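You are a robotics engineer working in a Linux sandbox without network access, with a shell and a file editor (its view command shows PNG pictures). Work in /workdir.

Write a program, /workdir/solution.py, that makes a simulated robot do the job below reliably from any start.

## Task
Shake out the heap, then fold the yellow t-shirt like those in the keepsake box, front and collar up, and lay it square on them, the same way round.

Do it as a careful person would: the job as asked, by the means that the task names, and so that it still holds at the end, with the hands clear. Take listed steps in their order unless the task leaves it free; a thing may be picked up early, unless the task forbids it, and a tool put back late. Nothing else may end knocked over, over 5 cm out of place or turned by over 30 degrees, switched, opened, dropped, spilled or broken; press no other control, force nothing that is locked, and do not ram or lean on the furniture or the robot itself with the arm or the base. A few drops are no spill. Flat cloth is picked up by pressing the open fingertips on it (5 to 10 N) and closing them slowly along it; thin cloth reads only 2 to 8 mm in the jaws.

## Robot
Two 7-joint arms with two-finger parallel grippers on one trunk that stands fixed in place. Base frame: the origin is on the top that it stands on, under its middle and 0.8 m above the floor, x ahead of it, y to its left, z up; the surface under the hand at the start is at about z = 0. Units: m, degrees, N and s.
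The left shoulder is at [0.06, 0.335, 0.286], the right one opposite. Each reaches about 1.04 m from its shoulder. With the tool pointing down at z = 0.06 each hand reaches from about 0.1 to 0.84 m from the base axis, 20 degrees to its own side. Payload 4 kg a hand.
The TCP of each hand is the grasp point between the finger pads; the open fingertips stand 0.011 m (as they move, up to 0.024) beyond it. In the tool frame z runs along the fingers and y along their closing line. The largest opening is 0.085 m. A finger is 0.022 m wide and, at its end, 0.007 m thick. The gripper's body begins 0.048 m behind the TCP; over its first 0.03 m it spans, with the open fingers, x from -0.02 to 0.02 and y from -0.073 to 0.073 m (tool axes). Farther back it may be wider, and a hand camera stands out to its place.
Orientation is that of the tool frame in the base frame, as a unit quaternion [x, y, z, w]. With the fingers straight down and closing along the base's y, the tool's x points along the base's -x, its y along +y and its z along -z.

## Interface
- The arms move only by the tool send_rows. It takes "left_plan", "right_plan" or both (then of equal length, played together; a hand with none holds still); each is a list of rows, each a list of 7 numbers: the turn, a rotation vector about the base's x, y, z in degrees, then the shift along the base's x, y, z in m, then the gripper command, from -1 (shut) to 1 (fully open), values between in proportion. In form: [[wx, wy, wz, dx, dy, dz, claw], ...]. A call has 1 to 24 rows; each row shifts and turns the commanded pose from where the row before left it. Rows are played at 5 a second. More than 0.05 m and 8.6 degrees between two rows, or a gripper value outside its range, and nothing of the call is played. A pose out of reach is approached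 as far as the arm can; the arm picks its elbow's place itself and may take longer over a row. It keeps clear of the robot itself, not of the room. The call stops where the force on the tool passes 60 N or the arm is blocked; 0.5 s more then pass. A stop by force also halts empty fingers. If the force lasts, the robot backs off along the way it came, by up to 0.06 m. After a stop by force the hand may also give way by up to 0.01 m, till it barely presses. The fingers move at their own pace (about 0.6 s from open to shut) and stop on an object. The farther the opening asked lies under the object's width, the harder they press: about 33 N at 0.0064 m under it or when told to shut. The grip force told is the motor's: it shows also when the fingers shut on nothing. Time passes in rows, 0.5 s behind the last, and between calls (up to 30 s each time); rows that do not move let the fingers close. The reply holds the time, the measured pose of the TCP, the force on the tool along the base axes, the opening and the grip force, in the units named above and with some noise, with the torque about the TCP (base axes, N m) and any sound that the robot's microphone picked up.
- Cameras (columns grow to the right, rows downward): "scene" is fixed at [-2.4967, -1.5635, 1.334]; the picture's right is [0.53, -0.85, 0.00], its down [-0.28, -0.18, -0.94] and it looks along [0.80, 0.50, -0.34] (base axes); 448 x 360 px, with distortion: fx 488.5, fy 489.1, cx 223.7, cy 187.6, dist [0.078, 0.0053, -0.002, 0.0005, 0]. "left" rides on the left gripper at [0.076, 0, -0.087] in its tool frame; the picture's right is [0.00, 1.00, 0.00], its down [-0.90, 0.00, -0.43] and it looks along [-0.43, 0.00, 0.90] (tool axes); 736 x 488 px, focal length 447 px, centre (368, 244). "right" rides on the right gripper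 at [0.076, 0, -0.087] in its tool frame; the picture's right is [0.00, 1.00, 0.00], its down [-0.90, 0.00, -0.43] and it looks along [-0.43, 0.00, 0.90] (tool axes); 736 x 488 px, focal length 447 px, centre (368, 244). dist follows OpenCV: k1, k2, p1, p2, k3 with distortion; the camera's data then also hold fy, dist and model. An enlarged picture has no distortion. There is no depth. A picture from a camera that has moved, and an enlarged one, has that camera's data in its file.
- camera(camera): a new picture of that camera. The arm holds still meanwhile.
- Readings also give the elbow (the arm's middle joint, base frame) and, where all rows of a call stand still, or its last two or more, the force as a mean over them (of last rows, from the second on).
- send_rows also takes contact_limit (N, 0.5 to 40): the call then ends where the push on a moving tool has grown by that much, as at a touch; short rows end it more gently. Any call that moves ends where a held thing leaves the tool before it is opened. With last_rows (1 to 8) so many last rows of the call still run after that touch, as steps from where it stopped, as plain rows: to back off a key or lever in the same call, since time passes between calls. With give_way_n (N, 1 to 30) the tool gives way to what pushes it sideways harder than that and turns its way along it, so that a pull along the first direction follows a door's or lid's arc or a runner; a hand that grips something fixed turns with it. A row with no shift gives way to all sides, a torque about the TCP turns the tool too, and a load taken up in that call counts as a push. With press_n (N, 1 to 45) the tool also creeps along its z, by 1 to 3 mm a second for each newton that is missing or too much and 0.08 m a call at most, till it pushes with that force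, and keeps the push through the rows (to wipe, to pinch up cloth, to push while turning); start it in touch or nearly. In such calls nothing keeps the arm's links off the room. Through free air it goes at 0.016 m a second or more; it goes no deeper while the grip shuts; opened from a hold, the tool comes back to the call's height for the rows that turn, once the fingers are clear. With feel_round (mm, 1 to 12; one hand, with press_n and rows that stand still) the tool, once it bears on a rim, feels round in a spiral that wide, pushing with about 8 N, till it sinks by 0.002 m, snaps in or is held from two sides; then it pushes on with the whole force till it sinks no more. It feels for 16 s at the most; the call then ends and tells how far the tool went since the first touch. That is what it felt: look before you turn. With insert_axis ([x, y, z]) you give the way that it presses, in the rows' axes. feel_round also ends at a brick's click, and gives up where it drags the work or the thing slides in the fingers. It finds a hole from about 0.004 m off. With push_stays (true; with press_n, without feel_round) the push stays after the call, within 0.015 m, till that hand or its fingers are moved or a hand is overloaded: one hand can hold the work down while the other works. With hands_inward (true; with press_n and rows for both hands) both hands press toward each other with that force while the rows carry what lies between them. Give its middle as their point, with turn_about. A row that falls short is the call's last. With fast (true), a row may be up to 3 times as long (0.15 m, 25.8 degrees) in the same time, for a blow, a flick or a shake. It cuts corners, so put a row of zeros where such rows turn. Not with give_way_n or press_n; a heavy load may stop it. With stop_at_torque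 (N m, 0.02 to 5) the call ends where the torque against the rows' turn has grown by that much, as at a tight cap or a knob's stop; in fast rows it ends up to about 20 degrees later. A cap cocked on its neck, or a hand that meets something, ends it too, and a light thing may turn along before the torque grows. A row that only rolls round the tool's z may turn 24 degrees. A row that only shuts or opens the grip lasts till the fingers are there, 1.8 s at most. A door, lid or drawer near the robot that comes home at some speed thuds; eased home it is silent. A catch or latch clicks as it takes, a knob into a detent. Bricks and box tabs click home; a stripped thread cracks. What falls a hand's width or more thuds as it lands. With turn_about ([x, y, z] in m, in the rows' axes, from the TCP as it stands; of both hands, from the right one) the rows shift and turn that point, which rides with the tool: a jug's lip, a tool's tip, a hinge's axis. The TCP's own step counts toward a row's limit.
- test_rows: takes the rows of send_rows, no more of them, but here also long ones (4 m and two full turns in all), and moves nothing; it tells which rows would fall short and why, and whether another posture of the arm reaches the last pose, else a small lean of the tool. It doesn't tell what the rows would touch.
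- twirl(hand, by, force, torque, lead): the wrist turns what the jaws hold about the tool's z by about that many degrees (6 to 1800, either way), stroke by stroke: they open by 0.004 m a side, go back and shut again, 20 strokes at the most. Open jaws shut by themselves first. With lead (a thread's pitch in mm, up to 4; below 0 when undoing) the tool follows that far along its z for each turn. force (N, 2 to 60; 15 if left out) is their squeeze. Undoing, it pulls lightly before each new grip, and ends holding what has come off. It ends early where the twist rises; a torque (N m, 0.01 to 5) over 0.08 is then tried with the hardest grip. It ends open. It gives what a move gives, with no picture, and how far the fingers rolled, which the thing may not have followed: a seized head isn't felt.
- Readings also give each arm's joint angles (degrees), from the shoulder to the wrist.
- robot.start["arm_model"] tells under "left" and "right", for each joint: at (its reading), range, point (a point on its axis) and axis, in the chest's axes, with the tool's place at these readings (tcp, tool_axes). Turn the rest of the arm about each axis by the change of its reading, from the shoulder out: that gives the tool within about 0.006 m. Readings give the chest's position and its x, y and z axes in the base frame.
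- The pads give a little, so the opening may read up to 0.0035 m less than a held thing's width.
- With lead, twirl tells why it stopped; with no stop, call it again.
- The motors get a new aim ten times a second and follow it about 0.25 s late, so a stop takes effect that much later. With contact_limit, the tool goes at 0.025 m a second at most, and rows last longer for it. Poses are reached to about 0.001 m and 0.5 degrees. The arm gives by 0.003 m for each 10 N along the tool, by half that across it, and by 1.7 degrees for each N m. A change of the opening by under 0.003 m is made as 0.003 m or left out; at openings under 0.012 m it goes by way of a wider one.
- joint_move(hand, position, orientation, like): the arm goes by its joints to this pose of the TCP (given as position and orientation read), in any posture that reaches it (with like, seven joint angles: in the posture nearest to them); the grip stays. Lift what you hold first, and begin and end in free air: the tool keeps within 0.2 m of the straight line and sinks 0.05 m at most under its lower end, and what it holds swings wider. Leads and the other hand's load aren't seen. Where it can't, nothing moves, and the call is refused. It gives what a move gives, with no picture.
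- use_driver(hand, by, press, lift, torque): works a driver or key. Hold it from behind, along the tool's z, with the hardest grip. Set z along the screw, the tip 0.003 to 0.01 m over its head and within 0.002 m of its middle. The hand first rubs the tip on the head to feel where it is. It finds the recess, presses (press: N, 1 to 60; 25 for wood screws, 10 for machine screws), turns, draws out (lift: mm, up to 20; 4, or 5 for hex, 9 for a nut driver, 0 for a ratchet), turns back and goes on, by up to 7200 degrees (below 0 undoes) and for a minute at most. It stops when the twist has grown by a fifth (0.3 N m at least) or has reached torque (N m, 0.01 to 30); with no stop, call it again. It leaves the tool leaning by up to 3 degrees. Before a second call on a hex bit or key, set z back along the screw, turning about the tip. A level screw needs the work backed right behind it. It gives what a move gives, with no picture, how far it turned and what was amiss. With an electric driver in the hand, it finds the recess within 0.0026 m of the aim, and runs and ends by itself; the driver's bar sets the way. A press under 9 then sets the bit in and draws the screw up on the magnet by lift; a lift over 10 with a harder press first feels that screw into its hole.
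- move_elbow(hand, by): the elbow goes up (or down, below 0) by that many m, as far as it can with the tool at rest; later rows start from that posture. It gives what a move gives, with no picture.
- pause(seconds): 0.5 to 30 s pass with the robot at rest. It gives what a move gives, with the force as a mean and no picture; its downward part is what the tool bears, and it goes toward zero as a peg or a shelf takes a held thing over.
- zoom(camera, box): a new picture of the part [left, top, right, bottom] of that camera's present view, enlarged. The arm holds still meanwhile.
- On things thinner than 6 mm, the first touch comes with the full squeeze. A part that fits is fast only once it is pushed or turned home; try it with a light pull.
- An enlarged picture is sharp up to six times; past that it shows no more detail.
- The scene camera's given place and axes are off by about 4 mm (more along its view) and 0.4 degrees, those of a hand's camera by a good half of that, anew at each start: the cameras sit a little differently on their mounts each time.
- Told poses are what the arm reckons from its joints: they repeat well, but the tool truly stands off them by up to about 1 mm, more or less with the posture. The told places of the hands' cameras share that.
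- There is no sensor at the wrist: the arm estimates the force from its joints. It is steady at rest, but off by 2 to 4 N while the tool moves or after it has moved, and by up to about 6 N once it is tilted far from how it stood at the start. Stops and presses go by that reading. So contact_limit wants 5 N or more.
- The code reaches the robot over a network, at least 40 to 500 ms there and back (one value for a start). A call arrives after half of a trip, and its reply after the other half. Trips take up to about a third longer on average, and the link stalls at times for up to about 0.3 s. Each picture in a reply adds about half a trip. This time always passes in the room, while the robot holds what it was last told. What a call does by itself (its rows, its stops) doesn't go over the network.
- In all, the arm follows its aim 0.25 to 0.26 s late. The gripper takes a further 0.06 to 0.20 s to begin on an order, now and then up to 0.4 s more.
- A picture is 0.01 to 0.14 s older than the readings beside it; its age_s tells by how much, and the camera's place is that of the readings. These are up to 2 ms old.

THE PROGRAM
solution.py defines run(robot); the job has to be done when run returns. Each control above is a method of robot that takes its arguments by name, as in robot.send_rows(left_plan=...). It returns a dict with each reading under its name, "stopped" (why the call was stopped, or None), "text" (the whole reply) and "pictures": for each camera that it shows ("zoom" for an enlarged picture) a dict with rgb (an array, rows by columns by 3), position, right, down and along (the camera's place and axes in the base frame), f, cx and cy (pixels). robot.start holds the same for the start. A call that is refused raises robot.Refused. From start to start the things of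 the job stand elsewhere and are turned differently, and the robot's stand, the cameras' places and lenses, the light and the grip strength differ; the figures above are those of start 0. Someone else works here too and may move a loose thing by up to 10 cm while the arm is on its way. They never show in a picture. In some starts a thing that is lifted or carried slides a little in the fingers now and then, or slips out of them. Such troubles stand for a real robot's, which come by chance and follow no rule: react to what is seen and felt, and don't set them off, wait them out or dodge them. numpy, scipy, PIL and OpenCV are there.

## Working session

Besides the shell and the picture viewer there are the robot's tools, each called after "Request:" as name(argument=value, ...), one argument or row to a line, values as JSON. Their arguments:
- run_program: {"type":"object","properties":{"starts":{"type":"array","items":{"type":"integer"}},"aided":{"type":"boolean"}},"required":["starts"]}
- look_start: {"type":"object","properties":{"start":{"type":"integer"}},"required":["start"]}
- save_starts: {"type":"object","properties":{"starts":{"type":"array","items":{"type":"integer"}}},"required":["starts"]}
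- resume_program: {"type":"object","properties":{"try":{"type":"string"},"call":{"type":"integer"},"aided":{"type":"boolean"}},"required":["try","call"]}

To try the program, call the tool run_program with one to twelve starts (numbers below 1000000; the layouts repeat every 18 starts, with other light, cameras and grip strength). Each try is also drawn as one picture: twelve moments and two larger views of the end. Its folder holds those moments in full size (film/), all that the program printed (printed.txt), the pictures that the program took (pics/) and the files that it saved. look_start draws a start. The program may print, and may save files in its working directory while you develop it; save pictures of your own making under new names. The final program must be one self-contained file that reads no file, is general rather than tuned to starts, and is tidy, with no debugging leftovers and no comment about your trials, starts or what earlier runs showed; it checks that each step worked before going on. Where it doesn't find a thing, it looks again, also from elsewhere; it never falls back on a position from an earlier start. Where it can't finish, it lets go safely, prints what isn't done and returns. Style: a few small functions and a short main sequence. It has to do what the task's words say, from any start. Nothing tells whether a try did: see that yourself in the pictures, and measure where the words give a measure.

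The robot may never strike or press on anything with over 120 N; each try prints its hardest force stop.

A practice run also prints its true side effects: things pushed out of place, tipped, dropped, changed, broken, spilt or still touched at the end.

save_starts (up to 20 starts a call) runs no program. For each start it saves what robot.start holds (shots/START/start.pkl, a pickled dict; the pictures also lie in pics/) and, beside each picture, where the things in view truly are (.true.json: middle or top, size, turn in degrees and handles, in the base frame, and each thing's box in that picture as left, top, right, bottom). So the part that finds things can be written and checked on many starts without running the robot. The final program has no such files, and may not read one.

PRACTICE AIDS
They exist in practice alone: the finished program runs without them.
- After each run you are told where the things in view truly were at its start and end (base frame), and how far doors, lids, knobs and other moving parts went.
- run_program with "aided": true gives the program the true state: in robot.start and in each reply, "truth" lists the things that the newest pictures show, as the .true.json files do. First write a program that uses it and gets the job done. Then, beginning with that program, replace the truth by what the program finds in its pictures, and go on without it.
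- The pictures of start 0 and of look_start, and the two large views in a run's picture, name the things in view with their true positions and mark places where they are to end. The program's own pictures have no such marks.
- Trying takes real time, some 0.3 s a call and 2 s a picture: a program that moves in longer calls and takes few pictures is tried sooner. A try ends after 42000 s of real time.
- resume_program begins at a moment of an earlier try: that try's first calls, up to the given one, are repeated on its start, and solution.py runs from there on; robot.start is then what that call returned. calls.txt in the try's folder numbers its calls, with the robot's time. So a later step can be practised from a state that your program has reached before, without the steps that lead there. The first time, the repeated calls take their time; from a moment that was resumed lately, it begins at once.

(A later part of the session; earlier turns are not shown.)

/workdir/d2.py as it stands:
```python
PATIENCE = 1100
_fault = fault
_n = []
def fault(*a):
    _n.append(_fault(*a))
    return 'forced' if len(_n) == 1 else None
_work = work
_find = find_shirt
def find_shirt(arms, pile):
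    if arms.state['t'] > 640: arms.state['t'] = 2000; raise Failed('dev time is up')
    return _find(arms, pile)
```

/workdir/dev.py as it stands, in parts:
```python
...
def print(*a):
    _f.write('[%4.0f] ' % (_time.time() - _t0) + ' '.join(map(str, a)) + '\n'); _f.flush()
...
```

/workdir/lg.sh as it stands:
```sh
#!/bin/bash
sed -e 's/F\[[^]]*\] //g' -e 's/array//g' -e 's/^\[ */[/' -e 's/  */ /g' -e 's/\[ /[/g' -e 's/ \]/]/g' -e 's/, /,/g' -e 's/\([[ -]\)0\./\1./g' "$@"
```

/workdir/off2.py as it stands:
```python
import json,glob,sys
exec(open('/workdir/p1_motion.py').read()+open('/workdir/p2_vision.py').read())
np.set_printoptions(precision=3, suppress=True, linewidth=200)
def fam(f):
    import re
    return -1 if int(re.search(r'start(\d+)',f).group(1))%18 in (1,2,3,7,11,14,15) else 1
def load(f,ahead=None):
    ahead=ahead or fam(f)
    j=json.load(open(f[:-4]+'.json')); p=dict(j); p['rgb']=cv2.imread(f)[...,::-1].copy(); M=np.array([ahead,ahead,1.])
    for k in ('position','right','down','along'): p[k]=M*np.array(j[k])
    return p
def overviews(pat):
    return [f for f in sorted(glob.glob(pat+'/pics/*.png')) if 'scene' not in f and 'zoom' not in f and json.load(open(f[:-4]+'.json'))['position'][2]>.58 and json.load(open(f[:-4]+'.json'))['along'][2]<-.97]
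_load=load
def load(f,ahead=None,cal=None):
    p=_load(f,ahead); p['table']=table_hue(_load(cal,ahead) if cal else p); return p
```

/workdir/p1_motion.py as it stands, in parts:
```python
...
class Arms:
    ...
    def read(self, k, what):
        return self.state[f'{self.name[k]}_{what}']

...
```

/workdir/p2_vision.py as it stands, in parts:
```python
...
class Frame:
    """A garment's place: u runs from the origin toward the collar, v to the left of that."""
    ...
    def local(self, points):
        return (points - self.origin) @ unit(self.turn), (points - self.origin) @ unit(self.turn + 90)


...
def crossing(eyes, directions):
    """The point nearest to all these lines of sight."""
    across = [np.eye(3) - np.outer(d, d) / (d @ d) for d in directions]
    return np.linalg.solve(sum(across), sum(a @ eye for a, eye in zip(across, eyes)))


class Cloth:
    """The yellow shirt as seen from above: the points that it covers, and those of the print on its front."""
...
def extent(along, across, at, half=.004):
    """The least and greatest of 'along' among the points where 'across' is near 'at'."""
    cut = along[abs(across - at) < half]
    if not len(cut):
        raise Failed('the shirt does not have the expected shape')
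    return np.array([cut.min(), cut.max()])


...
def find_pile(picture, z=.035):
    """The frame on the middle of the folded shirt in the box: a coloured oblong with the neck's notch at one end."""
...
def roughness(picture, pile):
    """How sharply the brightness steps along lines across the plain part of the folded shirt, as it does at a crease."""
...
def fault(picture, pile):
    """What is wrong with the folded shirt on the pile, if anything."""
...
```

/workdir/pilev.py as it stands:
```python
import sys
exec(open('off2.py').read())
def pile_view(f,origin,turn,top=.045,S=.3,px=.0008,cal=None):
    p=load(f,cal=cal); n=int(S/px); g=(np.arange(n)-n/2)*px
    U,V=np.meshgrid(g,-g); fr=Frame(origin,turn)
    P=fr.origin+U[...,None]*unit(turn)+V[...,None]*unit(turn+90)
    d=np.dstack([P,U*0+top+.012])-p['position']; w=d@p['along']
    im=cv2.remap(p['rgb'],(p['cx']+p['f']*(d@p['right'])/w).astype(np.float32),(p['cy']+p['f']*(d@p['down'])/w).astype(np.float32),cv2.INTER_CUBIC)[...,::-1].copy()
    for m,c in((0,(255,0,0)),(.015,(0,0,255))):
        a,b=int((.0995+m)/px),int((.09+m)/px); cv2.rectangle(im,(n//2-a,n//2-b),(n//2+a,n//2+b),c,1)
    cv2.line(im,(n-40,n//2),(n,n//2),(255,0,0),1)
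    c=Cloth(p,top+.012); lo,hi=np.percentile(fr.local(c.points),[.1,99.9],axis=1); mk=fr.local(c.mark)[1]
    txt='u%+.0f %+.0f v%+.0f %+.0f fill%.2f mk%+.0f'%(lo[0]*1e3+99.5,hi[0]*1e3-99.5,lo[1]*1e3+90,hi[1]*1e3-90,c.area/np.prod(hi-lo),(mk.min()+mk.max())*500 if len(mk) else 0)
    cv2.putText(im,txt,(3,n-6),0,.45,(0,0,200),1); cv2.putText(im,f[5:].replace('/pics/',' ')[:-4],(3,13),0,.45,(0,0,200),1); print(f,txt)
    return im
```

View /workdir/my/a.png

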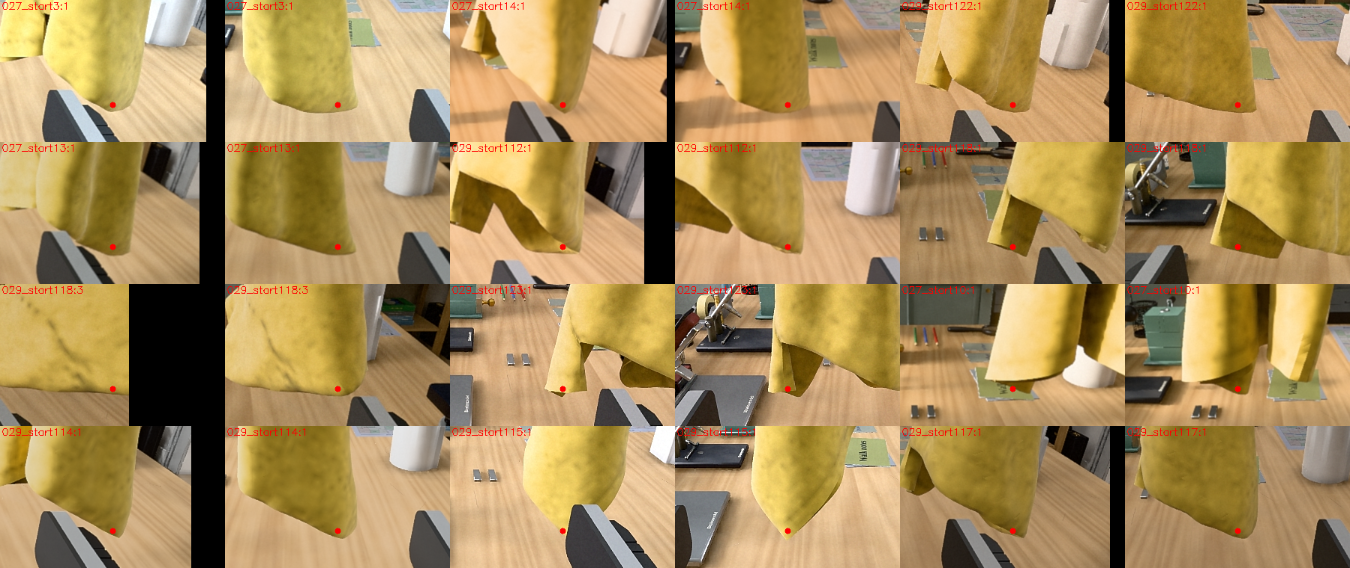

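Request:
run_program(
  starts=[200,201,202,203,204,205,207,208,209,213],
)

```text
start 200: the program ran to its end; ended at 683 s after 305 calls; force stops 0; side effects: none; picture: runs/032_start200/film.png
truly, at the start (base frame, m): small yellow t-shirt middle [-0.03, -0.184, 0.023], its own corners (two of the hem, then the upper outer ends) [[-0.116, -0.215, 0.002], [-0.039, -0.264, 0.015], [0.036, -0.264, 0.011], [-0.078, -0.088, 0.001]], the middle of its top edge [0.08, -0.204, 0.015], 24% lying open
truly, at the end (base frame, m): small yellow t-shirt middle [0.025, -0.532, 0.058], its own corners (two of the hem, then the upper outer ends) [[-0.073, -0.566, 0.046], [-0.052, -0.522, 0.047], [0.012, -0.565, 0.061], [0.02, -0.539, 0.045]], the middle of its top edge [-0.066, -0.526, 0.056], 29% lying open; folded blue t-shirt middle [0.02, -0.525, 0.034], turned 91.0 degrees; folded pink t-shirt middle [0.025, -0.518, 0.014], turned 88.0 degrees; keepsake box middle [0.022, -0.52, 0.012], turned 90.0 degrees; embossing press lever middle [-0.576, -0.158, 0.118], turned to -0.0 degrees (shut 0.0, open 48.0); lease middle [0.05, -0.83, 0.0], its own corners [[-0.055, -0.978, 0.0], [0.155, -0.979, 0.0], [0.155, -0.682, 0.0], [-0.055, -0.681, 0.0]], 100% lying open; embossing press middle [-0.548, -0.158, 0.036], turned 91.0 degrees; loan card middle [-0.18, -0.5, 0.001], turned 0.0 degrees
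truly, parts that move: hole punch lever turns from 0 (shut) to 48 (open) degrees: -0 at the start, -0 to -0 on the way, -0 at the end; label printer print key slides from 0 (shut) to 3 (open) mm: -0 at the start, -0 to -0 on the way, -0 at the end; label printer delete key slides from 0 (shut) to 3 (open) mm: -0 at the start, -0 to -0 on the way, -0 at the end; label printer r key slides from 0 (shut) to 3 (open) mm: -0 at the start, -0 to -0 on the way, -0 at the end; label printer z key slides from 0 (shut) to 3 (open) mm: -0 at the start, -0 to -0 on the way, -0 at the end; label printer i key slides from 0 (shut) to 3 (open) mm: -0 at the start, -0 to -0 on the way, -0 at the end; label printer q key slides from 0 (shut) to 3 (open) mm: -0 at the start, -0 to -0 on the way, -0 at the end; label printer y key slides from 0 (shut) to 3 (open) mm: -0 at the start, -0 to -0 on the way, -0 at the end

start 201: the program ran to its end; ended at 1101 s after 518 calls; force stops 0; side effects: none; picture: runs/032_start201/film.png
truly, at the start (base frame, m): small yellow t-shirt middle [-0.009, -0.164, 0.023], its own corners (two of the hem, then the upper outer ends) [[-0.083, -0.218, 0.002], [0.005, -0.244, 0.015], [0.077, -0.223, 0.011], [-0.081, -0.085, 0.001]], the middle of its top edge [0.103, -0.153, 0.015], 24% lying open
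truly, at the end (base frame, m): small yellow t-shirt middle [-0.266, -0.103, 0.014], its own corners (two of the hem, then the upper outer ends) [[-0.336, 0.074, 0.002], [-0.134, 0.018, 0.002], [-0.233, -0.275, 0.01], [-0.2, -0.155, 0.001]], the middle of its top edge [-0.334, -0.22, 0.004], 44% lying open; rubber stamp middle [-0.32, -0.51, 0.039], turned -90.0 degrees; hole punch lever middle [-0.588, -0.42, 0.114], turned to -0.0 degrees (shut 0.0, open 48.0); label printer print key middle [-0.384, -0.597, 0.029], slid to -0.0 (shut 0.0, open 0.003); booklet middle [-0.2, 0.36, 0.003], turned 83.0 degrees; label printer delete key middle [-0.438, -0.597, 0.029], slid to -0.0 (shut 0.0, open 0.003); booklet middle [-0.2, 0.36, 0.001], turned 94.0 degrees; label printer r key middle [-0.411, -0.628, 0.029], slid to -0.0 (shut 0.0, open 0.003); staple strip middle [-0.36, 0.24, 0.003], turned -90.0 degrees; loan card middle [-0.18, -0.5, 0.001], turned 0.0 degrees; staple strip middle [-0.39, 0.24, 0.003], turned -90.0 degrees; label printer i key middle [-0.438, -0.628, 0.029], slid to -0.0 (shut 0.0, open 0.003); hole punch middle [-0.548, -0.42, 0.034], turned 90.0 degrees; label printer z key middle [-0.384, -0.65, 0.029], slid to -0.0 (shut 0.0, open 0.003); label printer q key middle [-0.411, -0.65, 0.029], slid to -0.0 (shut 0.0, open 0.003); tape lid middle [-0.506, -0.634, 0.053], turned to -0.0 degrees (shut 0.0, open 105.0)
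truly, parts that move: embossing press lever turns from 0 (shut) to 48 (open) degrees: -0 at the start, -0 to -0 on the way, -0 at the end; hole punch lever turns from 0 (shut) to 48 (open) degrees: -0 at the start, -0 to -0 on the way, -0 at the end; label printer print key slides from 0 (shut) to 3 (open) mm: -0 at the start, -0 to -0 on the way, -0 at the end; label printer delete key slides from 0 (shut) to 3 (open) mm: -0 at the start, -0 to -0 on the way, -0 at the end; label printer i key slides from 0 (shut) to 3 (open) mm: -0 at the start, -0 to -0 on the way, -0 at the end; label printer q key slides from 0 (shut) to 3 (open) mm: -0 at the start, -0 to -0 on the way, -0 at the end; label printer h key slides from 0 (shut) to 3 (open) mm: -0 at the start, -0 to -0 on the way, -0 at the end; tape lid turns from 0 (shut) to 105 (open) degrees: -0 at the start, -0 to -0 on the way, -0 at the end

start 202: the program ran to its end; ended at 1105 s after 469 calls; force stops 0; side effects: none; picture: runs/032_start202/film.png
truly, at the start (base frame, m): small yellow t-shirt middle [0.129, 0.103, 0.023], its own corners (two of the hem, then the upper outer ends) [[0.215, 0.131, 0.002], [0.139, 0.183, 0.015], [0.064, 0.185, 0.011], [0.173, 0.005, 0.001]], the middle of its top edge [0.018, 0.126, 0.015], 24% lying open; rubber stamp middle [0.42, 0.51, 0.039], turned 90.0 degrees; label printer print key middle [0.484, 0.597, 0.029], slid to -0.0 (shut 0.0, open 0.003); label printer delete key middle [0.538, 0.597, 0.029], slid to -0.0 (shut 0.0, open 0.003); label printer r key middle [0.511, 0.628, 0.029], slid to -0.0 (shut 0.0, open 0.003); label printer i key middle [0.538, 0.628, 0.029], slid to -0.0 (shut 0.0, open 0.003); label printer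 z key middle [0.484, 0.651, 0.029], slid to -0.0 (shut 0.0, open 0.003); label printer q key middle [0.511, 0.651, 0.029], slid to -0.0 (shut 0.0, open 0.003); tape lid middle [0.605, 0.634, 0.053], turned to -0.0 degrees (shut 0.0, open 105.0); label printer h key middle [0.538, 0.651, 0.029], slid to -0.0 (shut 0.0, open 0.003); label printer y key middle [0.484, 0.673, 0.029], slid to -0.0 (shut 0.0, open 0.003); label printer p key middle [0.511, 0.673, 0.029], slid to -0.0 (shut 0.0, open 0.003); hole punch lever middle [0.688, 0.42, 0.114], turned to -0.0 degrees (shut 0.0, open 48.0); label printer g key middle [0.538, 0.673, 0.029], slid to -0.0 (shut 0.0, open 0.003); label printer x key middle [0.484, 0.696, 0.029], slid to -0.0 (shut 0.0, open 0.003); label printer o key middle [0.511, 0.696, 0.029], slid to -0.0 (shut 0.0, open 0.003)
truly, at the end (base frame, m): small yellow t-shirt middle [0.293, 0.106, 0.009], its own corners (two of the hem, then the upper outer ends) [[0.394, 0.034, 0.024], [0.237, -0.115, 0.002], [0.401, 0.041, 0.001], [0.246, 0.233, 0.026]], the middle of its top edge [0.346, 0.257, 0.002], 52% lying open; rubber stamp middle [0.42, 0.51, 0.039], turned 90.0 degrees; booklet middle [0.3, -0.36, 0.003], turned -97.0 degrees; booklet middle [0.3, -0.36, 0.001], turned -86.0 degrees; box tag middle [0.3, -0.51, 0.001], turned -86.0 degrees; loan card middle [0.28, 0.5, 0.001], turned -180.0 degrees; sharpener crank middle [0.6, -0.559, 0.122], turned to 0.0 degrees (shut 0.0, open 360.0); box tag middle [0.3, -0.585, 0.001], turned -95.0 degrees; eyelet press lever middle [0.644, -0.32, 0.13], turned to -0.0 degrees (shut 0.0, open 48.0); pencil sharpener middle [0.6, -0.5, 0.063], turned -90.0 degrees; shavings drawer middle [0.564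, -0.5, 0.028], slid to 0.0 (shut 0.0, open 0.052); ink pad middle [0.32, 0.63, 0.008], turned -90.0 degrees; staple strip middle [0.46, -0.24, 0.003], turned 90.0 degrees; staple strip middle [0.49, -0.24, 0.003], turned 90.0 degrees; folded blue t-shirt middle [0.079, 0.526, 0.034], turned -89.0 degrees; hole punch lever middle [0.688, 0.42, 0.114], turned to -0.0 degrees (shut 0.0, open 48.0)
truly, parts that move: label printer print key slides from 0 (shut) to 3 (open) mm: -0 at the start, -0 to -0 on the way, -0 at the end; label printer delete key slides from 0 (shut) to 3 (open) mm: -0 at the start, -0 to -0 on the way, -0 at the end; label printer r key slides from 0 (shut) to 3 (open) mm: -0 at the start, -0 to -0 on the way, -0 at the end; label printer i key slides from 0 (shut) to 3 (open) mm: -0 at the start, -0 to -0 on the way, -0 at the end; label printer z key slides from 0 (shut) to 3 (open) mm: -0 at the start, -0 to -0 on the way, -0 at the end; label printer q key slides from 0 (shut) to 3 (open) mm: -0 at the start, -0 to -0 on the way, -0 at the end; tape lid turns from 0 (shut) to 105 (open) degrees: -0 at the start, -0 to -0 on the way, -0 at the end; label printer h key slides from 0 (shut) to 3 (open) mm: -0 at the start, -0 to -0 on the way, -0 at the end

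start 203: the program ran to its end; ended at 544 s after 216 calls; force stops 0; side effects: none; picture: runs/032_start203/film.png
truly, at the start (base frame, m): small yellow t-shirt middle [0.103, 0.175, 0.023], its own corners (two of the hem, then the upper outer ends) [[0.186, 0.213, 0.002], [0.105, 0.256, 0.015], [0.03, 0.251, 0.011], [0.157, 0.083, 0.001]], the middle of its top edge [-0.009, 0.187, 0.015], 24% lying open; rubber stamp middle [0.42, 0.51, 0.039], turned 90.0 degrees; label printer print key middle [0.484, 0.597, 0.029], slid to -0.0 (shut 0.0, open 0.003); label printer delete key middle [0.538, 0.597, 0.029], slid to -0.0 (shut 0.0, open 0.003); hole punch lever middle [0.688, 0.42, 0.114], turned to -0.0 degrees (shut 0.0, open 48.0); label printer r key middle [0.511, 0.628, 0.029], slid to -0.0 (shut 0.0, open 0.003); label printer i key middle [0.538, 0.628, 0.029], slid to -0.0 (shut 0.0, open 0.003); label printer z key middle [0.484, 0.65, 0.029], slid to -0.0 (shut 0.0, open 0.003); label printer q key middle [0.511, 0.65, 0.029], slid to -0.0 (shut 0.0, open 0.003); tape lid middle [0.605, 0.634, 0.053], turned to -0.0 degrees (shut 0.0, open 105.0); label printer h key middle [0.538, 0.65, 0.029], slid to -0.0 (shut 0.0, open 0.003); label printer y key middle [0.484, 0.673, 0.029], slid to -0.0 (shut 0.0, open 0.003); label printer p key middle [0.511, 0.673, 0.029], slid to -0.0 (shut 0.0, open 0.003); loan card middle [0.28, 0.5, 0.001], turned -180.0 degrees; label printer g key middle [0.538, 0.673, 0.029], slid to -0.0 (shut 0.0, open 0.003); label printer x key middle [0.484, 0.695, 0.029], slid to -0.0 (shut 0.0, open 0.003)
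truly, at the end (base frame, m): small yellow t-shirt middle [0.073, 0.526, 0.062], its own corners (two of the hem, then the upper outer ends) [[0.119, 0.499, 0.046], [0.144, 0.497, 0.047], [0.088, 0.554, 0.067], [0.095, 0.531, 0.052]], the middle of its top edge [0.178, 0.525, 0.045], 28% lying open; folded blue t-shirt middle [0.079, 0.526, 0.034], turned -89.0 degrees; folded pink t-shirt middle [0.075, 0.519, 0.014], turned -91.0 degrees; keepsake box middle [0.078, 0.52, 0.012], turned -90.0 degrees; embossing press lever middle [0.676, 0.16, 0.118], turned to -0.0 degrees (shut 0.0, open 48.0); embossing press middle [0.648, 0.16, 0.036], turned -90.0 degrees; lease middle [0.05, 0.83, 0.0], its own corners [[0.155, 0.979, 0.0], [-0.055, 0.979, 0.0], [-0.055, 0.682, 0.0], [0.155, 0.682, 0.0]], 100% lying open; loan card middle [0.28, 0.5, 0.001], turned -180.0 degrees; booklet stapler lever middle [0.67, -0.08, 0.102], turned to -0.0 degrees (shut 0.0, open 48.0)
truly, parts that move: label printer print key slides from 0 (shut) to 3 (open) mm: -0 at the start, -0 to -0 on the way, -0 at the end; label printer delete key slides from 0 (shut) to 3 (open) mm: -0 at the start, -0 to -0 on the way, -0 at the end; hole punch lever turns from 0 (shut) to 48 (open) degrees: -0 at the start, -0 to -0 on the way, -0 at the end; label printer r key slides from 0 (shut) to 3 (open) mm: -0 at the start, -0 to -0 on the way, -0 at the end; label printer i key slides from 0 (shut) to 3 (open) mm: -0 at the start, -0 to -0 on the way, -0 at the end; label printer z key slides from 0 (shut) to 3 (open) mm: -0 at the start, -0 to -0 on the way, -0 at the end; label printer q key slides from 0 (shut) to 3 (open) mm: -0 at the start, -0 to -0 on the way, -0 at the end; tape lid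 turns from 0 (shut) to 105 (open) degrees: -0 at the start, -0 to -0 on the way, -0 at the end

start 204: the program ran to its end; ended at 1103 s after 482 calls; force stops 0; side effects: none; picture: runs/032_start204/film.png
truly, at the start (base frame, m): small yellow t-shirt middle [0.072, 0.167, 0.023], its own corners (two of the hem, then the upper outer ends) [[0.163, 0.173, 0.002], [0.103, 0.242, 0.015], [0.031, 0.263, 0.011], [0.092, 0.062, 0.001]], the middle of its top edge [-0.029, 0.217, 0.015], 24% lying open; label printer print key middle [0.484, 0.597, 0.029], slid to -0.0 (shut 0.0, open 0.003); label printer z key middle [0.484, 0.651, 0.029], slid to -0.0 (shut 0.0, open 0.003); label printer y key middle [0.484, 0.673, 0.029], slid to -0.0 (shut 0.0, open 0.003); label printer r key middle [0.511, 0.628, 0.029], slid to -0.0 (shut 0.0, open 0.003); label printer q key middle [0.511, 0.651, 0.029], slid to -0.0 (shut 0.0, open 0.003); label printer x key middle [0.484, 0.696, 0.029], slid to -0.0 (shut 0.0, open 0.003); label printer p key middle [0.511, 0.673, 0.029], slid to -0.0 (shut 0.0, open 0.003); label printer i key middle [0.538, 0.628, 0.029], slid to -0.0 (shut 0.0, open 0.003); label printer delete key middle [0.538, 0.597, 0.029], slid to -0.0 (shut 0.0, open 0.003); label printer o key middle [0.511, 0.696, 0.029], slid to -0.0 (shut 0.0, open 0.003); rubber stamp middle [0.42, 0.51, 0.039], turned 90.0 degrees; label printer h key middle [0.538, 0.651, 0.029], slid to -0.0 (shut 0.0, open 0.003); label printer w key middle [0.484, 0.718, 0.029], slid to -0.0 (shut 0.0, open 0.003); label printer g key middle [0.538, 0.673, 0.029], slid to -0.0 (shut 0.0, open 0.003); label printer n key middle [0.511, 0.718, 0.029],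 slid to -0.0 (shut 0.0, open 0.003)
truly, at the end (base frame, m): small yellow t-shirt middle [0.256, 0.085, 0.015], its own corners (two of the hem, then the upper outer ends) [[0.314, 0.056, 0.003], [0.292, -0.036, 0.002], [0.233, -0.104, 0.015], [0.23, 0.201, 0.039]], the middle of its top edge [0.213, 0.09, 0.026], 38% lying open; rubber stamp middle [0.42, 0.51, 0.039], turned 90.0 degrees; booklet middle [0.3, -0.36, 0.003], turned -97.0 degrees; booklet middle [0.3, -0.36, 0.001], turned -86.0 degrees; box tag middle [0.3, -0.51, 0.001], turned -86.0 degrees; loan card middle [0.28, 0.5, 0.001], turned -180.0 degrees; sharpener crank middle [0.6, -0.559, 0.122], turned to 0.0 degrees (shut 0.0, open 360.0); box tag middle [0.3, -0.585, 0.001], turned -95.0 degrees; eyelet press lever middle [0.644, -0.32, 0.13], turned to -0.0 degrees (shut 0.0, open 48.0); pencil sharpener middle [0.6, -0.5, 0.063], turned -90.0 degrees; shavings drawer middle [0.564, -0.5, 0.028], slid to 0.0 (shut 0.0, open 0.052); ink pad middle [0.32, 0.63, 0.008], turned -90.0 degrees; staple strip middle [0.46, -0.24, 0.003], turned 90.0 degrees; staple strip middle [0.49, -0.24, 0.003], turned 90.0 degrees; folded blue t-shirt middle [0.073, 0.518, 0.034], turned -88.0 degrees; hole punch lever middle [0.688, 0.42, 0.114], turned to -0.0 degrees (shut 0.0, open 48.0)
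truly, parts that move: label printer print key slides from 0 (shut) to 3 (open) mm: -0 at the start, -0 to -0 on the way, -0 at the end; label printer z key slides from 0 (shut) to 3 (open) mm: -0 at the start, -0 to -0 on the way, -0 at the end; label printer y key slides from 0 (shut) to 3 (open) mm: -0 at the start, -0 to -0 on the way, -0 at the end; label printer r key slides from 0 (shut) to 3 (open) mm: -0 at the start, -0 to -0 on the way, -0 at the end; label printer q key slides from 0 (shut) to 3 (open) mm: -0 at the start, -0 to -0 on the way, -0 at the end; label printer x key slides from 0 (shut) to 3 (open) mm: -0 at the start, -0 to -0 on the way, -0 at the end; label printer p key slides from 0 (shut) to 3 (open) mm: -0 at the start, -0 to -0 on the way, -0 at the end; label printer i key slides from 0 (shut) to 3 (open) mm: -0 at the start, -0 to -0 on the way, -0 at the end

start 205: the program ran to its end; ended at 1103 s after 492 calls; force stops 0; side effects: none; picture: runs/032_start205/film.png
truly, at the start (base frame, m): small yellow t-shirt middle [-0.018, -0.174, 0.023], its own corners (two of the hem, then the upper outer ends) [[-0.108, -0.187, 0.002], [-0.042, -0.251, 0.015], [0.031, -0.266, 0.011], [-0.046, -0.07, 0.001]], the middle of its top edge [0.087, -0.215, 0.015], 24% lying open
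truly, at the end (base frame, m): small yellow t-shirt middle [-0.247, -0.095, 0.008], its own corners (two of the hem, then the upper outer ends) [[-0.354, -0.037, 0.019], [-0.186, 0.141, 0.004], [-0.369, -0.029, 0.007], [-0.197, -0.22, 0.008]], the middle of its top edge [-0.298, -0.24, 0.002], 54% lying open; rubber stamp middle [-0.32, -0.51, 0.039], turned -90.0 degrees; hole punch lever middle [-0.588, -0.42, 0.114], turned to -0.0 degrees (shut 0.0, open 48.0); label printer print key middle [-0.384, -0.597, 0.029], slid to -0.0 (shut 0.0, open 0.003); booklet middle [-0.2, 0.36, 0.003], turned 83.0 degrees; booklet middle [-0.2, 0.36, 0.001], turned 94.0 degrees; label printer delete key middle [-0.438, -0.597, 0.029], slid to -0.0 (shut 0.0, open 0.003); label printer r key middle [-0.411, -0.628, 0.029], slid to -0.0 (shut 0.0, open 0.003); loan card middle [-0.18, -0.5, 0.001], turned 0.0 degrees; label printer i key middle [-0.438, -0.628, 0.029], slid to -0.0 (shut 0.0, open 0.003); hole punch middle [-0.548, -0.42, 0.034], turned 90.0 degrees; label printer z key middle [-0.384, -0.65, 0.029], slid to -0.0 (shut 0.0, open 0.003); label printer q key middle [-0.411, -0.65, 0.029], slid to -0.0 (shut 0.0, open 0.003); tape lid middle [-0.506, -0.634, 0.053], turned to -0.0 degrees (shut 0.0, open 105.0); label printer h key middle [-0.438, -0.65, 0.029], slid to -0.0 (shut 0.0, open 0.003); label printer y key middle [-0.384, -0.673, 0.029], slid to -0.0 (shut 0.0, open 0.003)
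truly, parts that move: hole punch lever turns from 0 (shut) to 48 (open) degrees: -0 at the start, -0 to -0 on the way, -0 at the end; label printer print key slides from 0 (shut) to 3 (open) mm: -0 at the start, -0 to -0 on the way, -0 at the end; label printer delete key slides from 0 (shut) to 3 (open) mm: -0 at the start, -0 to -0 on the way, -0 at the end; label printer r key slides from 0 (shut) to 3 (open) mm: -0 at the start, -0 to -0 on the way, -0 at the end; label printer z key slides from 0 (shut) to 3 (open) mm: -0 at the start, -0 to -0 on the way, -0 at the end; label printer i key slides from 0 (shut) to 3 (open) mm: -0 at the start, -0 to -0 on the way, -0 at the end; label printer q key slides from 0 (shut) to 3 (open) mm: -0 at the start, -0 to -0 on the way, -0 at the end; label printer y key slides from 0 (shut) to 3 (open) mm: -0 at the start, -0 to -0 on the way, -0 at the end

start 207: the program ran to its end; ended at 1104 s after 548 calls; force stops 0; side effects: none; picture: runs/032_start207/film.png
truly, at the start (base frame, m): small yellow t-shirt middle [0.08, 0.144, 0.023], its own corners (two of the hem, then the upper outer ends) [[0.162, 0.182, 0.002], [0.08, 0.224, 0.015], [0.006, 0.217, 0.011], [0.136, 0.052, 0.001]], the middle of its top edge [-0.033, 0.153, 0.015], 24% lying open; rubber stamp middle [0.37, 0.51, 0.039], turned 90.0 degrees; label printer print key middle [0.434, 0.597, 0.029], slid to -0.0 (shut 0.0, open 0.003); label printer delete key middle [0.488, 0.597, 0.029], slid to -0.0 (shut 0.0, open 0.003); label printer r key middle [0.461, 0.628, 0.029], slid to -0.0 (shut 0.0, open 0.003); hole punch lever middle [0.638, 0.42, 0.114], turned to -0.0 degrees (shut 0.0, open 48.0); label printer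 z key middle [0.434, 0.65, 0.029], slid to -0.0 (shut 0.0, open 0.003); label printer i key middle [0.488, 0.628, 0.029], slid to -0.0 (shut 0.0, open 0.003); label printer q key middle [0.461, 0.65, 0.029], slid to -0.0 (shut 0.0, open 0.003); embossing press lever middle [0.626, 0.16, 0.118], turned to -0.0 degrees (shut 0.0, open 48.0); label printer y key middle [0.434, 0.673, 0.029], slid to -0.0 (shut 0.0, open 0.003); label printer h key middle [0.488, 0.65, 0.029], slid to -0.0 (shut 0.0, open 0.003); tape lid middle [0.555, 0.634, 0.053], turned to -0.0 degrees (shut 0.0, open 105.0); booklet stapler lever middle [0.62, -0.08, 0.102], turned to -0.0 degrees (shut 0.0, open 48.0); label printer p key middle [0.461, 0.673, 0.029], slid to -0.0 (shut 0.0, open 0.003); loan card middle [0.23, 0.5, 0.001], turned -180.0 degrees
truly, at the end (base frame, m): small yellow t-shirt middle [0.291, 0.085, 0.012], its own corners (two of the hem, then the upper outer ends) [[0.229, 0.26, 0.002], [0.401, 0.103, 0.025], [0.232, -0.114, 0.003], [0.359, 0.243, 0.001]], the middle of its top edge [0.358, 0.015, 0.003], 45% lying open; rubber stamp middle [0.37, 0.51, 0.039], turned 90.0 degrees; sharpener crank middle [0.55, -0.559, 0.122], turned to 0.0 degrees (shut 0.0, open 360.0); eyelet press lever middle [0.593, -0.32, 0.13], turned to -0.0 degrees (shut 0.0, open 48.0); booklet middle [0.25, -0.36, 0.003], turned -97.0 degrees; booklet middle [0.25, -0.36, 0.001], turned -86.0 degrees; pencil sharpener middle [0.55, -0.5, 0.063], turned -90.0 degrees; box tag middle [0.25, -0.51, 0.001], turned -86.0 degrees; loan card middle [0.23, 0.5, 0.001], turned -180.0 degrees; shavings drawer middle [0.514, -0.5, 0.028], slid to 0.0 (shut 0.0, open 0.052); hole punch lever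 middle [0.638, 0.42, 0.114], turned to -0.0 degrees (shut 0.0, open 48.0); box tag middle [0.25, -0.585, 0.001], turned -95.0 degrees; staple strip middle [0.41, -0.24, 0.003], turned 90.0 degrees; staple strip middle [0.44, -0.24, 0.003], turned 90.0 degrees; ink pad middle [0.27, 0.63, 0.008], turned -90.0 degrees; hole punch middle [0.598, 0.42, 0.034], turned -90.0 degrees
truly, parts that move: label printer print key slides from 0 (shut) to 3 (open) mm: -0 at the start, -0 to -0 on the way, -0 at the end; label printer delete key slides from 0 (shut) to 3 (open) mm: -0 at the start, -0 to -0 on the way, -0 at the end; label printer r key slides from 0 (shut) to 3 (open) mm: -0 at the start, -0 to -0 on the way, -0 at the end; hole punch lever turns from 0 (shut) to 48 (open) degrees: -0 at the start, -0 to -0 on the way, -0 at the end; label printer z key slides from 0 (shut) to 3 (open) mm: -0 at the start, -0 to -0 on the way, -0 at the end; label printer i key slides from 0 (shut) to 3 (open) mm: -0 at the start, -0 to -0 on the way, -0 at the end; label printer q key slides from 0 (shut) to 3 (open) mm: -0 at the start, -0 to -0 on the way, -0 at the end; embossing press lever turns from 0 (shut) to 48 (open) degrees: -0 at the start, -0 to -0 on the way, -0 at the end

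start 208: the program ran to its end; ended at 1105 s after 490 calls; force stops 0; side effects: none; picture: runs/032_start208/film.png
truly, at the start (base frame, m): small yellow t-shirt middle [0.077, 0.162, 0.023], its own corners (two of the hem, then the upper outer ends) [[0.16, 0.2, 0.002], [0.079, 0.243, 0.015], [0.005, 0.238, 0.011], [0.131, 0.07, 0.001]], the middle of its top edge [-0.035, 0.174, 0.015], 24% lying open; label printer print key middle [0.434, 0.647, 0.029], slid to -0.0 (shut 0.0, open 0.003); label printer delete key middle [0.488, 0.647, 0.029], slid to -0.0 (shut 0.0, open 0.003); label printer r key middle [0.461, 0.678, 0.029], slid to -0.0 (shut 0.0, open 0.003); label printer i key middle [0.488, 0.678, 0.029], slid to -0.0 (shut 0.0, open 0.003); label printer z key middle [0.434, 0.7, 0.029], slid to -0.0 (shut 0.0, open 0.003); rubber stamp middle [0.37, 0.56, 0.039], turned 90.0 degrees; label printer q key middle [0.461, 0.7, 0.029], slid to -0.0 (shut 0.0, open 0.003); tape lid middle [0.555, 0.684, 0.053], turned to -0.0 degrees (shut 0.0, open 105.0); label printer h key middle [0.488, 0.7, 0.029], slid to -0.0 (shut 0.0, open 0.003); label printer y key middle [0.434, 0.723, 0.029], slid to -0.0 (shut 0.0, open 0.003); label printer p key middle [0.461, 0.723, 0.029], slid to -0.0 (shut 0.0, open 0.003); label printer g key middle [0.488, 0.723, 0.029], slid to -0.0 (shut 0.0, open 0.003); label printer x key middle [0.434, 0.745, 0.029], slid to -0.0 (shut 0.0, open 0.003); label printer o key middle [0.461, 0.745, 0.029], slid to -0.0 (shut 0.0, open 0.003); label printer f key middle [0.488, 0.745, 0.029], slid to -0.0 (shut 0.0, open 0.003)
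truly, at the end (base frame, m): small yellow t-shirt middle [0.31, 0.043, 0.005], its own corners (two of the hem, then the upper outer ends) [[0.12, 0.161, 0.002], [0.136, -0.069, 0.002], [0.435, -0.109, 0.024], [0.416, 0.225, 0.006]], the middle of its top edge [0.481, 0.044, 0.004], 89% lying open; sharpener crank middle [0.55, -0.509, 0.122], turned to 0.0 degrees (shut 0.0, open 360.0); rubber stamp middle [0.37, 0.56, 0.039], turned 90.0 degrees; pencil sharpener middle [0.55, -0.45, 0.063], turned -90.0 degrees; box tag middle [0.25, -0.46, 0.001], turned -86.0 degrees; shavings drawer middle [0.514, -0.45, 0.028], slid to 0.0 (shut 0.0, open 0.052); booklet middle [0.25, -0.31, 0.003], turned -97.0 degrees; booklet middle [0.25, -0.31, 0.001], turned -86.0 degrees; eyelet press lever middle [0.593, -0.27, 0.13], turned to -0.0 degrees (shut 0.0, open 48.0); box tag middle [0.25, -0.535, 0.001], turned -95.0 degrees; loan card middle [0.23, 0.55, 0.001], turned -180.0 degrees; hole punch lever middle [0.638, 0.47, 0.114], turned to -0.0 degrees (shut 0.0, open 48.0); drawing pencil middle [0.37, -0.619, 0.004], turned 90.0 degrees; drawing pencil middle [0.4, -0.619, 0.004], turned 90.0 degrees; label printer print key middle [0.434, 0.647, 0.029], slid to -0.0 (shut 0.0, open 0.003); drawing pencil middle [0.43, -0.619, 0.004], turned 90.0 degrees
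truly, parts that move: label printer print key slides from 0 (shut) to 3 (open) mm: -0 at the start, -0 to -0 on the way, -0 at the end; label printer delete key slides from 0 (shut) to 3 (open) mm: -0 at the start, -0 to -0 on the way, -0 at the end; label printer r key slides from 0 (shut) to 3 (open) mm: -0 at the start, -0 to -0 on the way, -0 at the end; label printer i key slides from 0 (shut) to 3 (open) mm: -0 at the start, -0 to -0 on the way, -0 at the end; label printer z key slides from 0 (shut) to 3 (open) mm: -0 at the start, -0 to -0 on the way, -0 at the end; label printer q key slides from 0 (shut) to 3 (open) mm: -0 at the start, -0 to -0 on the way, -0 at the end; tape lid turns from 0 (shut) to 105 (open) degrees: -0 at the start, -0 to -0 on the way, -0 at the end; label printer h key slides from 0 (shut) to 3 (open) mm: -0 at the start, -0 to -0 on the way, -0 at the end

start 209: the program ran to its end; ended at 1101 s after 493 calls; force stops 0; side effects: none; picture: runs/032_start209/film.png
truly, at the start (base frame, m): small yellow t-shirt middle [-0.037, -0.163, 0.023], its own corners (two of the hem, then the upper outer ends) [[-0.114, -0.21, 0.002], [-0.029, -0.243, 0.015], [0.044, -0.229, 0.011], [-0.102, -0.078, 0.001]], the middle of its top edge [0.076, -0.16, 0.015], 24% lying open
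truly, at the end (base frame, m): small yellow t-shirt middle [-0.205, -0.081, 0.01], its own corners (two of the hem, then the upper outer ends) [[-0.162, 0.115, 0.003], [-0.27, 0.095, 0.009], [-0.328, -0.189, 0.006], [-0.174, -0.147, 0.001]], the middle of its top edge [-0.194, -0.196, 0.02], 69% lying open; rubber stamp middle [-0.32, -0.51, 0.039], turned -90.0 degrees; hole punch lever middle [-0.588, -0.42, 0.114], turned to -0.0 degrees (shut 0.0, open 48.0); label printer print key middle [-0.384, -0.597, 0.029], slid to -0.0 (shut 0.0, open 0.003); label printer delete key middle [-0.438, -0.597, 0.029], slid to -0.0 (shut 0.0, open 0.003); label printer r key middle [-0.411, -0.628, 0.029], slid to -0.0 (shut 0.0, open 0.003); staple strip middle [-0.36, 0.24, 0.003], turned -90.0 degrees; loan card middle [-0.18, -0.5, 0.001], turned 0.0 degrees; staple strip middle [-0.39, 0.24, 0.003], turned -90.0 degrees; label printer i key middle [-0.438, -0.628, 0.029], slid to -0.0 (shut 0.0, open 0.003); hole punch middle [-0.548, -0.42, 0.034], turned 90.0 degrees; label printer z key middle [-0.384, -0.65, 0.029], slid to -0.0 (shut 0.0, open 0.003); label printer q key middle [-0.411, -0.65, 0.029], slid to -0.0 (shut 0.0, open 0.003); tape lid middle [-0.506, -0.634, 0.053], turned to -0.0 degrees (shut 0.0, open 105.0); label printer h key middle [-0.438, -0.65, 0.029], slid to -0.0 (shut 0.0, open 0.003); label printer y key middle [-0.384, -0.673, 0.029], slid to -0.0 (shut 0.0, open 0.003)
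truly, parts that move: embossing press lever turns from 0 (shut) to 48 (open) degrees: -0 at the start, -0 to -0 on the way, -0 at the end; hole punch lever turns from 0 (shut) to 48 (open) degrees: -0 at the start, -0 to -0 on the way, -0 at the end; label printer print key slides from 0 (shut) to 3 (open) mm: -0 at the start, -0 to -0 on the way, -0 at the end; label printer delete key slides from 0 (shut) to 3 (open) mm: -0 at the start, -0 to -0 on the way, -0 at the end; label printer r key slides from 0 (shut) to 3 (open) mm: -0 at the start, -0 to -0 on the way, -0 at the end; label printer z key slides from 0 (shut) to 3 (open) mm: -0 at the start, -0 to -0 on the way, -0 at the end; label printer i key slides from 0 (shut) to 3 (open) mm: -0 at the start, -0 to -0 on the way, -0 at the end; label printer q key slides from 0 (shut) to 3 (open) mm: -0 at the start, -0 to -0 on the way, -0 at the end

start 213: the program ran to its end; ended at 1103 s after 532 calls; force stops 0; side effects: none; picture: runs/032_start213/film.png
truly, at the start (base frame, m): small yellow t-shirt middle [0.041, -0.176, 0.023], its own corners (two of the hem, then the upper outer ends) [[-0.041, -0.215, 0.002], [0.041, -0.256, 0.015], [0.116, -0.249, 0.011], [-0.016, -0.085, 0.001]], the middle of its top edge [0.154, -0.184, 0.015], 24% lying open
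truly, at the end (base frame, m): small yellow t-shirt middle [-0.245, -0.07, 0.013], its own corners (two of the hem, then the upper outer ends) [[-0.081, -0.171, 0.003], [-0.096, 0.077, 0.011], [-0.325, 0.077, 0.016], [-0.335, -0.104, 0.028]], the middle of its top edge [-0.266, -0.086, 0.002], 55% lying open; sharpener crank middle [-0.5, 0.559, 0.122], turned to 0.0 degrees (shut 0.0, open 360.0); eyelet press lever middle [-0.543, 0.32, 0.13], turned to -0.0 degrees (shut 0.0, open 48.0); rubber stamp middle [-0.32, -0.51, 0.039], turned -90.0 degrees; pencil sharpener middle [-0.5, 0.5, 0.063], turned 90.0 degrees; hole punch lever middle [-0.588, -0.42, 0.114], turned to -0.0 degrees (shut 0.0, open 48.0); shavings drawer middle [-0.463, 0.5, 0.028], slid to 0.0 (shut 0.0, open 0.052); label printer print key middle [-0.384, -0.597, 0.029], slid to -0.0 (shut 0.0, open 0.003); booklet middle [-0.2, 0.36, 0.003], turned 83.0 degrees; booklet middle [-0.2, 0.36, 0.001], turned 94.0 degrees; label printer delete key middle [-0.438, -0.597, 0.029], slid to -0.0 (shut 0.0, open 0.003); box tag middle [-0.2, 0.51, 0.001], turned 94.0 degrees; staple strip middle [-0.36, 0.24, 0.003], turned -90.0 degrees; label printer r key middle [-0.411, -0.628, 0.029], slid to -0.0 (shut 0.0, open 0.003); loan card middle [-0.18, -0.5, 0.001], turned 0.0 degrees; staple strip middle [-0.39, 0.24, 0.003], turned -90.0 degrees
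truly, parts that move: embossing press lever turns from 0 (shut) to 48 (open) degrees: -0 at the start, -0 to -0 on the way, -0 at the end; hole punch lever turns from 0 (shut) to 48 (open) degrees: -0 at the start, -0 to -0 on the way, -0 at the end; booklet stapler lever turns from 0 (shut) to 48 (open) degrees: -0 at the start, -0 to -0 on the way, -0 at the end; eyelet press lever turns from 0 (shut) to 48 (open) degrees: -0 at the start, -0 to -0 on the way, -0 at the end; shavings drawer slides from 0 (shut) to 52 (open) mm: 0 at the start, 0 to 0 on the way, 0 at the end; sharpener crank turns from 0 (shut) to 360 (open) degrees: 0 at the start, 0 to 0 on the way, 0 at the end; label printer print key slides from 0 (shut) to 3 (open) mm: -0 at the start, -0 to -0 on the way, -0 at the end; label printer delete key slides from 0 (shut) to 3 (open) mm: -0 at the start, -0 to -0 on the way, -0 at the end
```

```bash
cd /workdir; cat sumr.sh; for f in runs/032*/log.txt; do awk '/dev time is up/{exit} {print}' $f > $f.cut; cp $f $f.full; mv $f.cut $f; done; ./sumr.sh 032 | sed -E 's/hem \[[^]]* ([0-9.]+) ([0-9.]+) \.\]/hem[\1 \2]/g; s/pile \[[^]]*\]/pile/g; s/Trying again,because//g' | cut -c1-900
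```

```text
#!/bin/bash
# sumr.sh RUN : compact story of each start
for d in runs/$1_start*; do echo "=== ${d#runs/} $(grep -o 'e0\.[0-9]*' $d/log.txt | sort | head -1)"; ./lg.sh $d/log.txt | grep -E '>>|FAILED|again|Not done|folded on' | grep -vE '>> (inside|near_edge|lowest_point \[|jaws \.0|find_box|free_limit|sleeve_ends)' | sed -E 's/^\[[0-9]*\] //; s/>> //; s/\(-?1,0?([.0-9]*),[-.0-9]*\)/\1/g; s/jaws 0 //; s/\] None/]/; s/(take_lowest .[0-9]{3})[0-9]*/\1/; s/take_lowest/span/; s/ t [0-9.]* \+1.*//; s/find_hem/hem/; s/measure_pile/pile/' | cut -c1-150 | tr '\n' ' '; echo; done
=== 032_start200 e0.26
[.0104] [.0029] span .259 [.0036] span .349 [.0,.004] [.0] [.0]  the fingers did not get hold of the cloth SHORT put_down:576 ["left hand out of reach,approached as far as the arm can: row 12 (row 12: the arm would meet the robot's body; short by .025 m and hem None [.0101] [.0029] span .254 lowest_point None lowest_point None lowest_point None lowest_point None  the lowest end of the shirt was not caught SHORT put_down:576 ['left hand out of reach,approached as far as the arm can: row 18 (row 18: joint 6 at its end (1 is at the shoulder); short by .009 hem None [.0068] [.0044] span .264 [.0011] span .386 [.0047,.0044] hem None [.0061] [.0025] span .230 [.0253] span .359 [.0029] span .319 [.0] [.0029] span .354 [.004,.0044] hem[.286 .26] [.0044,.0051] hem[.273 .363] lies_flat True [.0036,.0036] pile [.0068,.0061] fault its collar is not in the middle Not done: the yellow t-shirt is not n
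=== 032_start201 e0.25
[.0092] [.0032] span .247 [.0028] span .362 [.0032,.0032] hem[.296 .286] [.0076,.0036] hem[.271 .364] lies_flat True [.004,.004] pile [.0084,.0076] roughness .059481152044687645 fault None Doing it again,because forced hem None [.008] [.0024] span .278 [.0028] span .378 [.0024,.004] hem None [.0084] [.0024] span .251 [.0016] span .365 [.0032,.0036] hem[.29 .233] [.0052,.0032] hem None [.0036] [.0024] span .345 [.0044,.0032] 
=== 032_start202 e0.22
[.0112] [.0043] span .255 [.0029] span .389 [.0065,.0036] hem[.296 .278] [.0076,.0068] hem[.275 .367] lies_flat True [.0058,.005] pile [.0079,.0076] roughness .11864671366774734 fault it is creased Doing it again,because forced hem None [.0079] [.0029] span .292 [.005] span .375 [.0068,.0058] hem[.266 .275] [.0025,.005] hem[.297 .391] [.0047] SHORT span:648 ['right hand out of reach,approached as far as the arm can: row 1'] [.0025] span .405 [.0061,.0036] hem[.293 .282] [.005,.0061] hem[.286 .384] [.0065] [.0] [.0] [.0025] span .380 
=== 032_start203 e0.20
[.0087] [.0034] span .246 [.0023] span .380 [.003,.0049] hem[.293 .286] [.0042,.0042] hem[.284 .37] lies_flat True [.0042,.0046] pile [.0061,.0065] roughness .16125003504576196 fault it is creased Doing it again,because forced hem None [.0095] [.0023] span .281 [.0] [.003] span .386 [.0046,.0046] hem[.282 .309] [.0027,.0034] hem[.284 .384] lies_flat True [.0046,.0042] pile [.0046,.0065] fault it is not the shape of the others The yellow t-shirt lies folded on the pile. 
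=== 032_start204 e0.23
[.01] [.004] span .260 [.0028] span .387 [.004,.0036] hem[.288 .281] [.004,.0036] hem[.283 .371] lies_flat True [.0044,.0032] pile [.004,.0064] roughness .13352661343877895 fault it is creased Doing it again,because forced hem None [.0092] [.0024] span .286 [.0024] span .389 [.004,.0048] hem None [.0068] [.0036] span .250 [.0028] span .355 [.004,.0044] hem[.291 .274] [.0048,.0044] hem[.251 .356] [.0048] SHORT span:648 ['right hand out of reach,approached as far as the arm can: row 1'] [.0028] span .353 
=== 032_start205 e0.23
[.0081] [.0028] span .274 [.0037] span .384 [.0031,.004] hem[.292 .259] [.0059,.0071] hem[.294 .365] lies_flat True [.0053,.0028] pile [.0084,.0028] [.0028] [.0031] roughness .14781686826304163 fault it is creased Doing it again,because forced hem None [.0047] [.0025] span .339 [.004,.0084] hem None [.0071] [.0053] span .241 [.0028] span .314 [.0251] span .388 [.0025] span .350 [.0087,.0025] hem[.285 .319] [.0065,.0065] hem[.29 .385] [.0053] [.0028] span .377 
=== 032_start207 e0.24
[.0103] [.0032] span .232 [.0028] span .355 [.0037,.0028] hem[.297 .286] [.0048,.0039] hem[.292 .372] lies_flat True [.0032,.0037] pile [.0037,.0069] fault it is not square on the pile Doing it again,because forced hem None [.0039] [.0028] span .265 [.0023] span .336 [.0023] span .378 [.0039,.0021] hem None [.0071] [.0028] span .259 [.0] [.0037] span .389 [.0044,.0032] hem None [.0044] [.0223] span .204 [.0028] span .363 [.0048,.0037] hem None [.0037] [.0044] span .250 [.0023] span .364 
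=== 032_start208 e0.30
[.0088] [.004] span .241 [.004] span .382 [.0028,.0044] hem[.283 .275] [.004,.0044] hem[.25 .388] lies_flat True [.0044,.0032] pile [.006,.0072] fault it is not square on the pile Doing it again,because forced hem None [.0036] [.0028] span .350 [.0072,.0044] hem None [.0064] [.0032] span .341 [.0052,.004] hem None [.0076] [.0028] span .204 [.0024] span .360 [.0036,.0052] hem[.287 .282] [.004,.004] 
=== 032_start209 e0.24
[.0091] [.0029] span .245 [.0024] span .383 [.0036,.0043] hem[.295 .289] [.0029,.0048] hem[.279 .352] lies_flat True [.0029,.0043] pile [.0031,.0041] [.0048] fault it is not the shape of the others Doing it again,because forced hem None [.0077] [.0024] span .293 [.0029] span .383 [.0048,.0031] hem None [.0029] [.0041] span .321 [.0048] span .340 [.0053,.0024] hem[.283 .277] [.0053,.0043] hem[.309 .287] lies_flat False [.0043,.0041] 
=== 032_start213 e0.23
[.0109] [.0035] span .238 [.0043] span .378 [.0043,.0027] hem[.293 .312] [.0047,.0035] hem[.288 .378] lies_flat True [.0039,.0043] pile [.0062,.0062] roughness .0922905181775565 fault None Doing it again,because forced hem None [.0051] [.0027] span .287 [.0031] span .384 [.0047,.0035] hem None [.0082] [.0027] span .243 [.0023] span .371 [.0066,.0035] hem[.283 .276] [.0051,.0043] hem[.277 .376] [.0043] [.0] [.0023] span .395 [.0051,.0043] 
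```

```bash
cd /workdir; cat > lays.py <<'E'
# every lay on the pile in these runs: picture + edge numbers
exec(open('pilev.py').read())
import re
def lays(d):
    near='left' if fam(d)>0 else 'right'
    fs=[f for f in sorted(glob.glob(d+'/pics/*_%s.png'%near),key=lambda f:int(f.split('/')[-1].split('_')[0])) if '/000_' not in f]
    seen=[]; out=[]
    for f in fs:
        j=json.load(open(f[:-4]+'.json'))
        if j['along'][2]>-.95: continue
        p=load(f,cal=fs[0]); pl=find_pile(p)
        if pl and Cloth(p,.05).area<.01: seen.append((p['position'],pl)); fresh=True
        elif len(seen)>=2 and fresh and Cloth(p,.05).area>.01:
            S=seen[-2:]; rim=crossing([e for e,s in S],[np.r_[s.origin,s.top]-e for e,s in S])
            out.append((f,fs[0],Frame(rim[:2],*np.mean([[s.turn,s.width,s.length] for e,s in S],axis=0),rim[2]+.012))); fresh=False
    return out
if __name__=='__main__':
    ims=[]
    for d in [x for a in sys.argv[1:] for x in sorted(glob.glob('runs/'+a))]:
        for f,cal,pl in lays(d):
            ims.append(pile_view(f,pl.origin,pl.turn,pl.top,S=.27,px=.0009,cal=cal)); p=load(f,cal=cal); c=Cloth(p,pl.top+.012); u,v=pl.local(c.points)
            try: print('    +v',[int(1e3*extent(v,u,x)[1]) for x in (-.08,-.05,0,.05)],'-v',[int(1e3*extent(v,u,x)[0]) for x in (-.08,0,.05)],'rough %.2f'%roughness(p,pl),fault(p,pl))
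            except Failed: pass
    n=min(4,len(ims)); ims+=[ims[0]*0]*(-len(ims)%n)
    cv2.imwrite('my/a.png',np.vstack([np.hstack(ims[i:i+n]) for i in range(0,len(ims),n)]))
E
python3 lays.py '032*' | paste - - | sed 's/runs\/032_start//; s/\/pics\/[^ ]*//'
```

```text
200 u+8 +6 v+6 +11 fill0.93 mk-7	    +v [99, 101, 100, 99] -v [-80, -82, -84] rough 0.12 its collar is not in the middle
201 u-1 -2 v+5 +2 fill0.92 mk-6	    +v [82, 85, 88, 91] -v [-81, -82, -85] rough 0.06 None
202 u+1 -3 v+1 -11 fill0.89 mk-4	    +v [66, 75, 71, 77] -v [-84, -86, -84] rough 0.12 it is creased
203 u+6 +2 v+0 +4 fill0.87 mk-5	    +v [63, 81, 86, 95] -v [-87, -87, -87] rough 0.16 it is creased
203 u-8 +12 v+4 +1 fill0.84 mk-6	    +v [62, 73, 89, 91] -v [-81, -85, -86] rough 0.08 it is not the shape of the others
204 u+2 +11 v+5 +3 fill0.88 mk+1	    +v [68, 85, 87, 89] -v [-84, -84, -86] rough 0.13 it is creased
207 u+9 +17 v+8 +17 fill0.88 mk-0	    +v [73, 96, 104, 104] -v [-78, -80, -81] rough 0.08 it is not square on the pile
208 u+7 +16 v-7 +6 fill0.87 mk-10	    +v [88, 95, 96, 88] -v [-86, -93, -98] rough 0.08 it is not square on the pile
213 u+3 +13 v+4 +8 fill0.90 mk-2	    +v [83, 98, 97, 90] -v [-85, -81, -83] rough 0.09 None
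```

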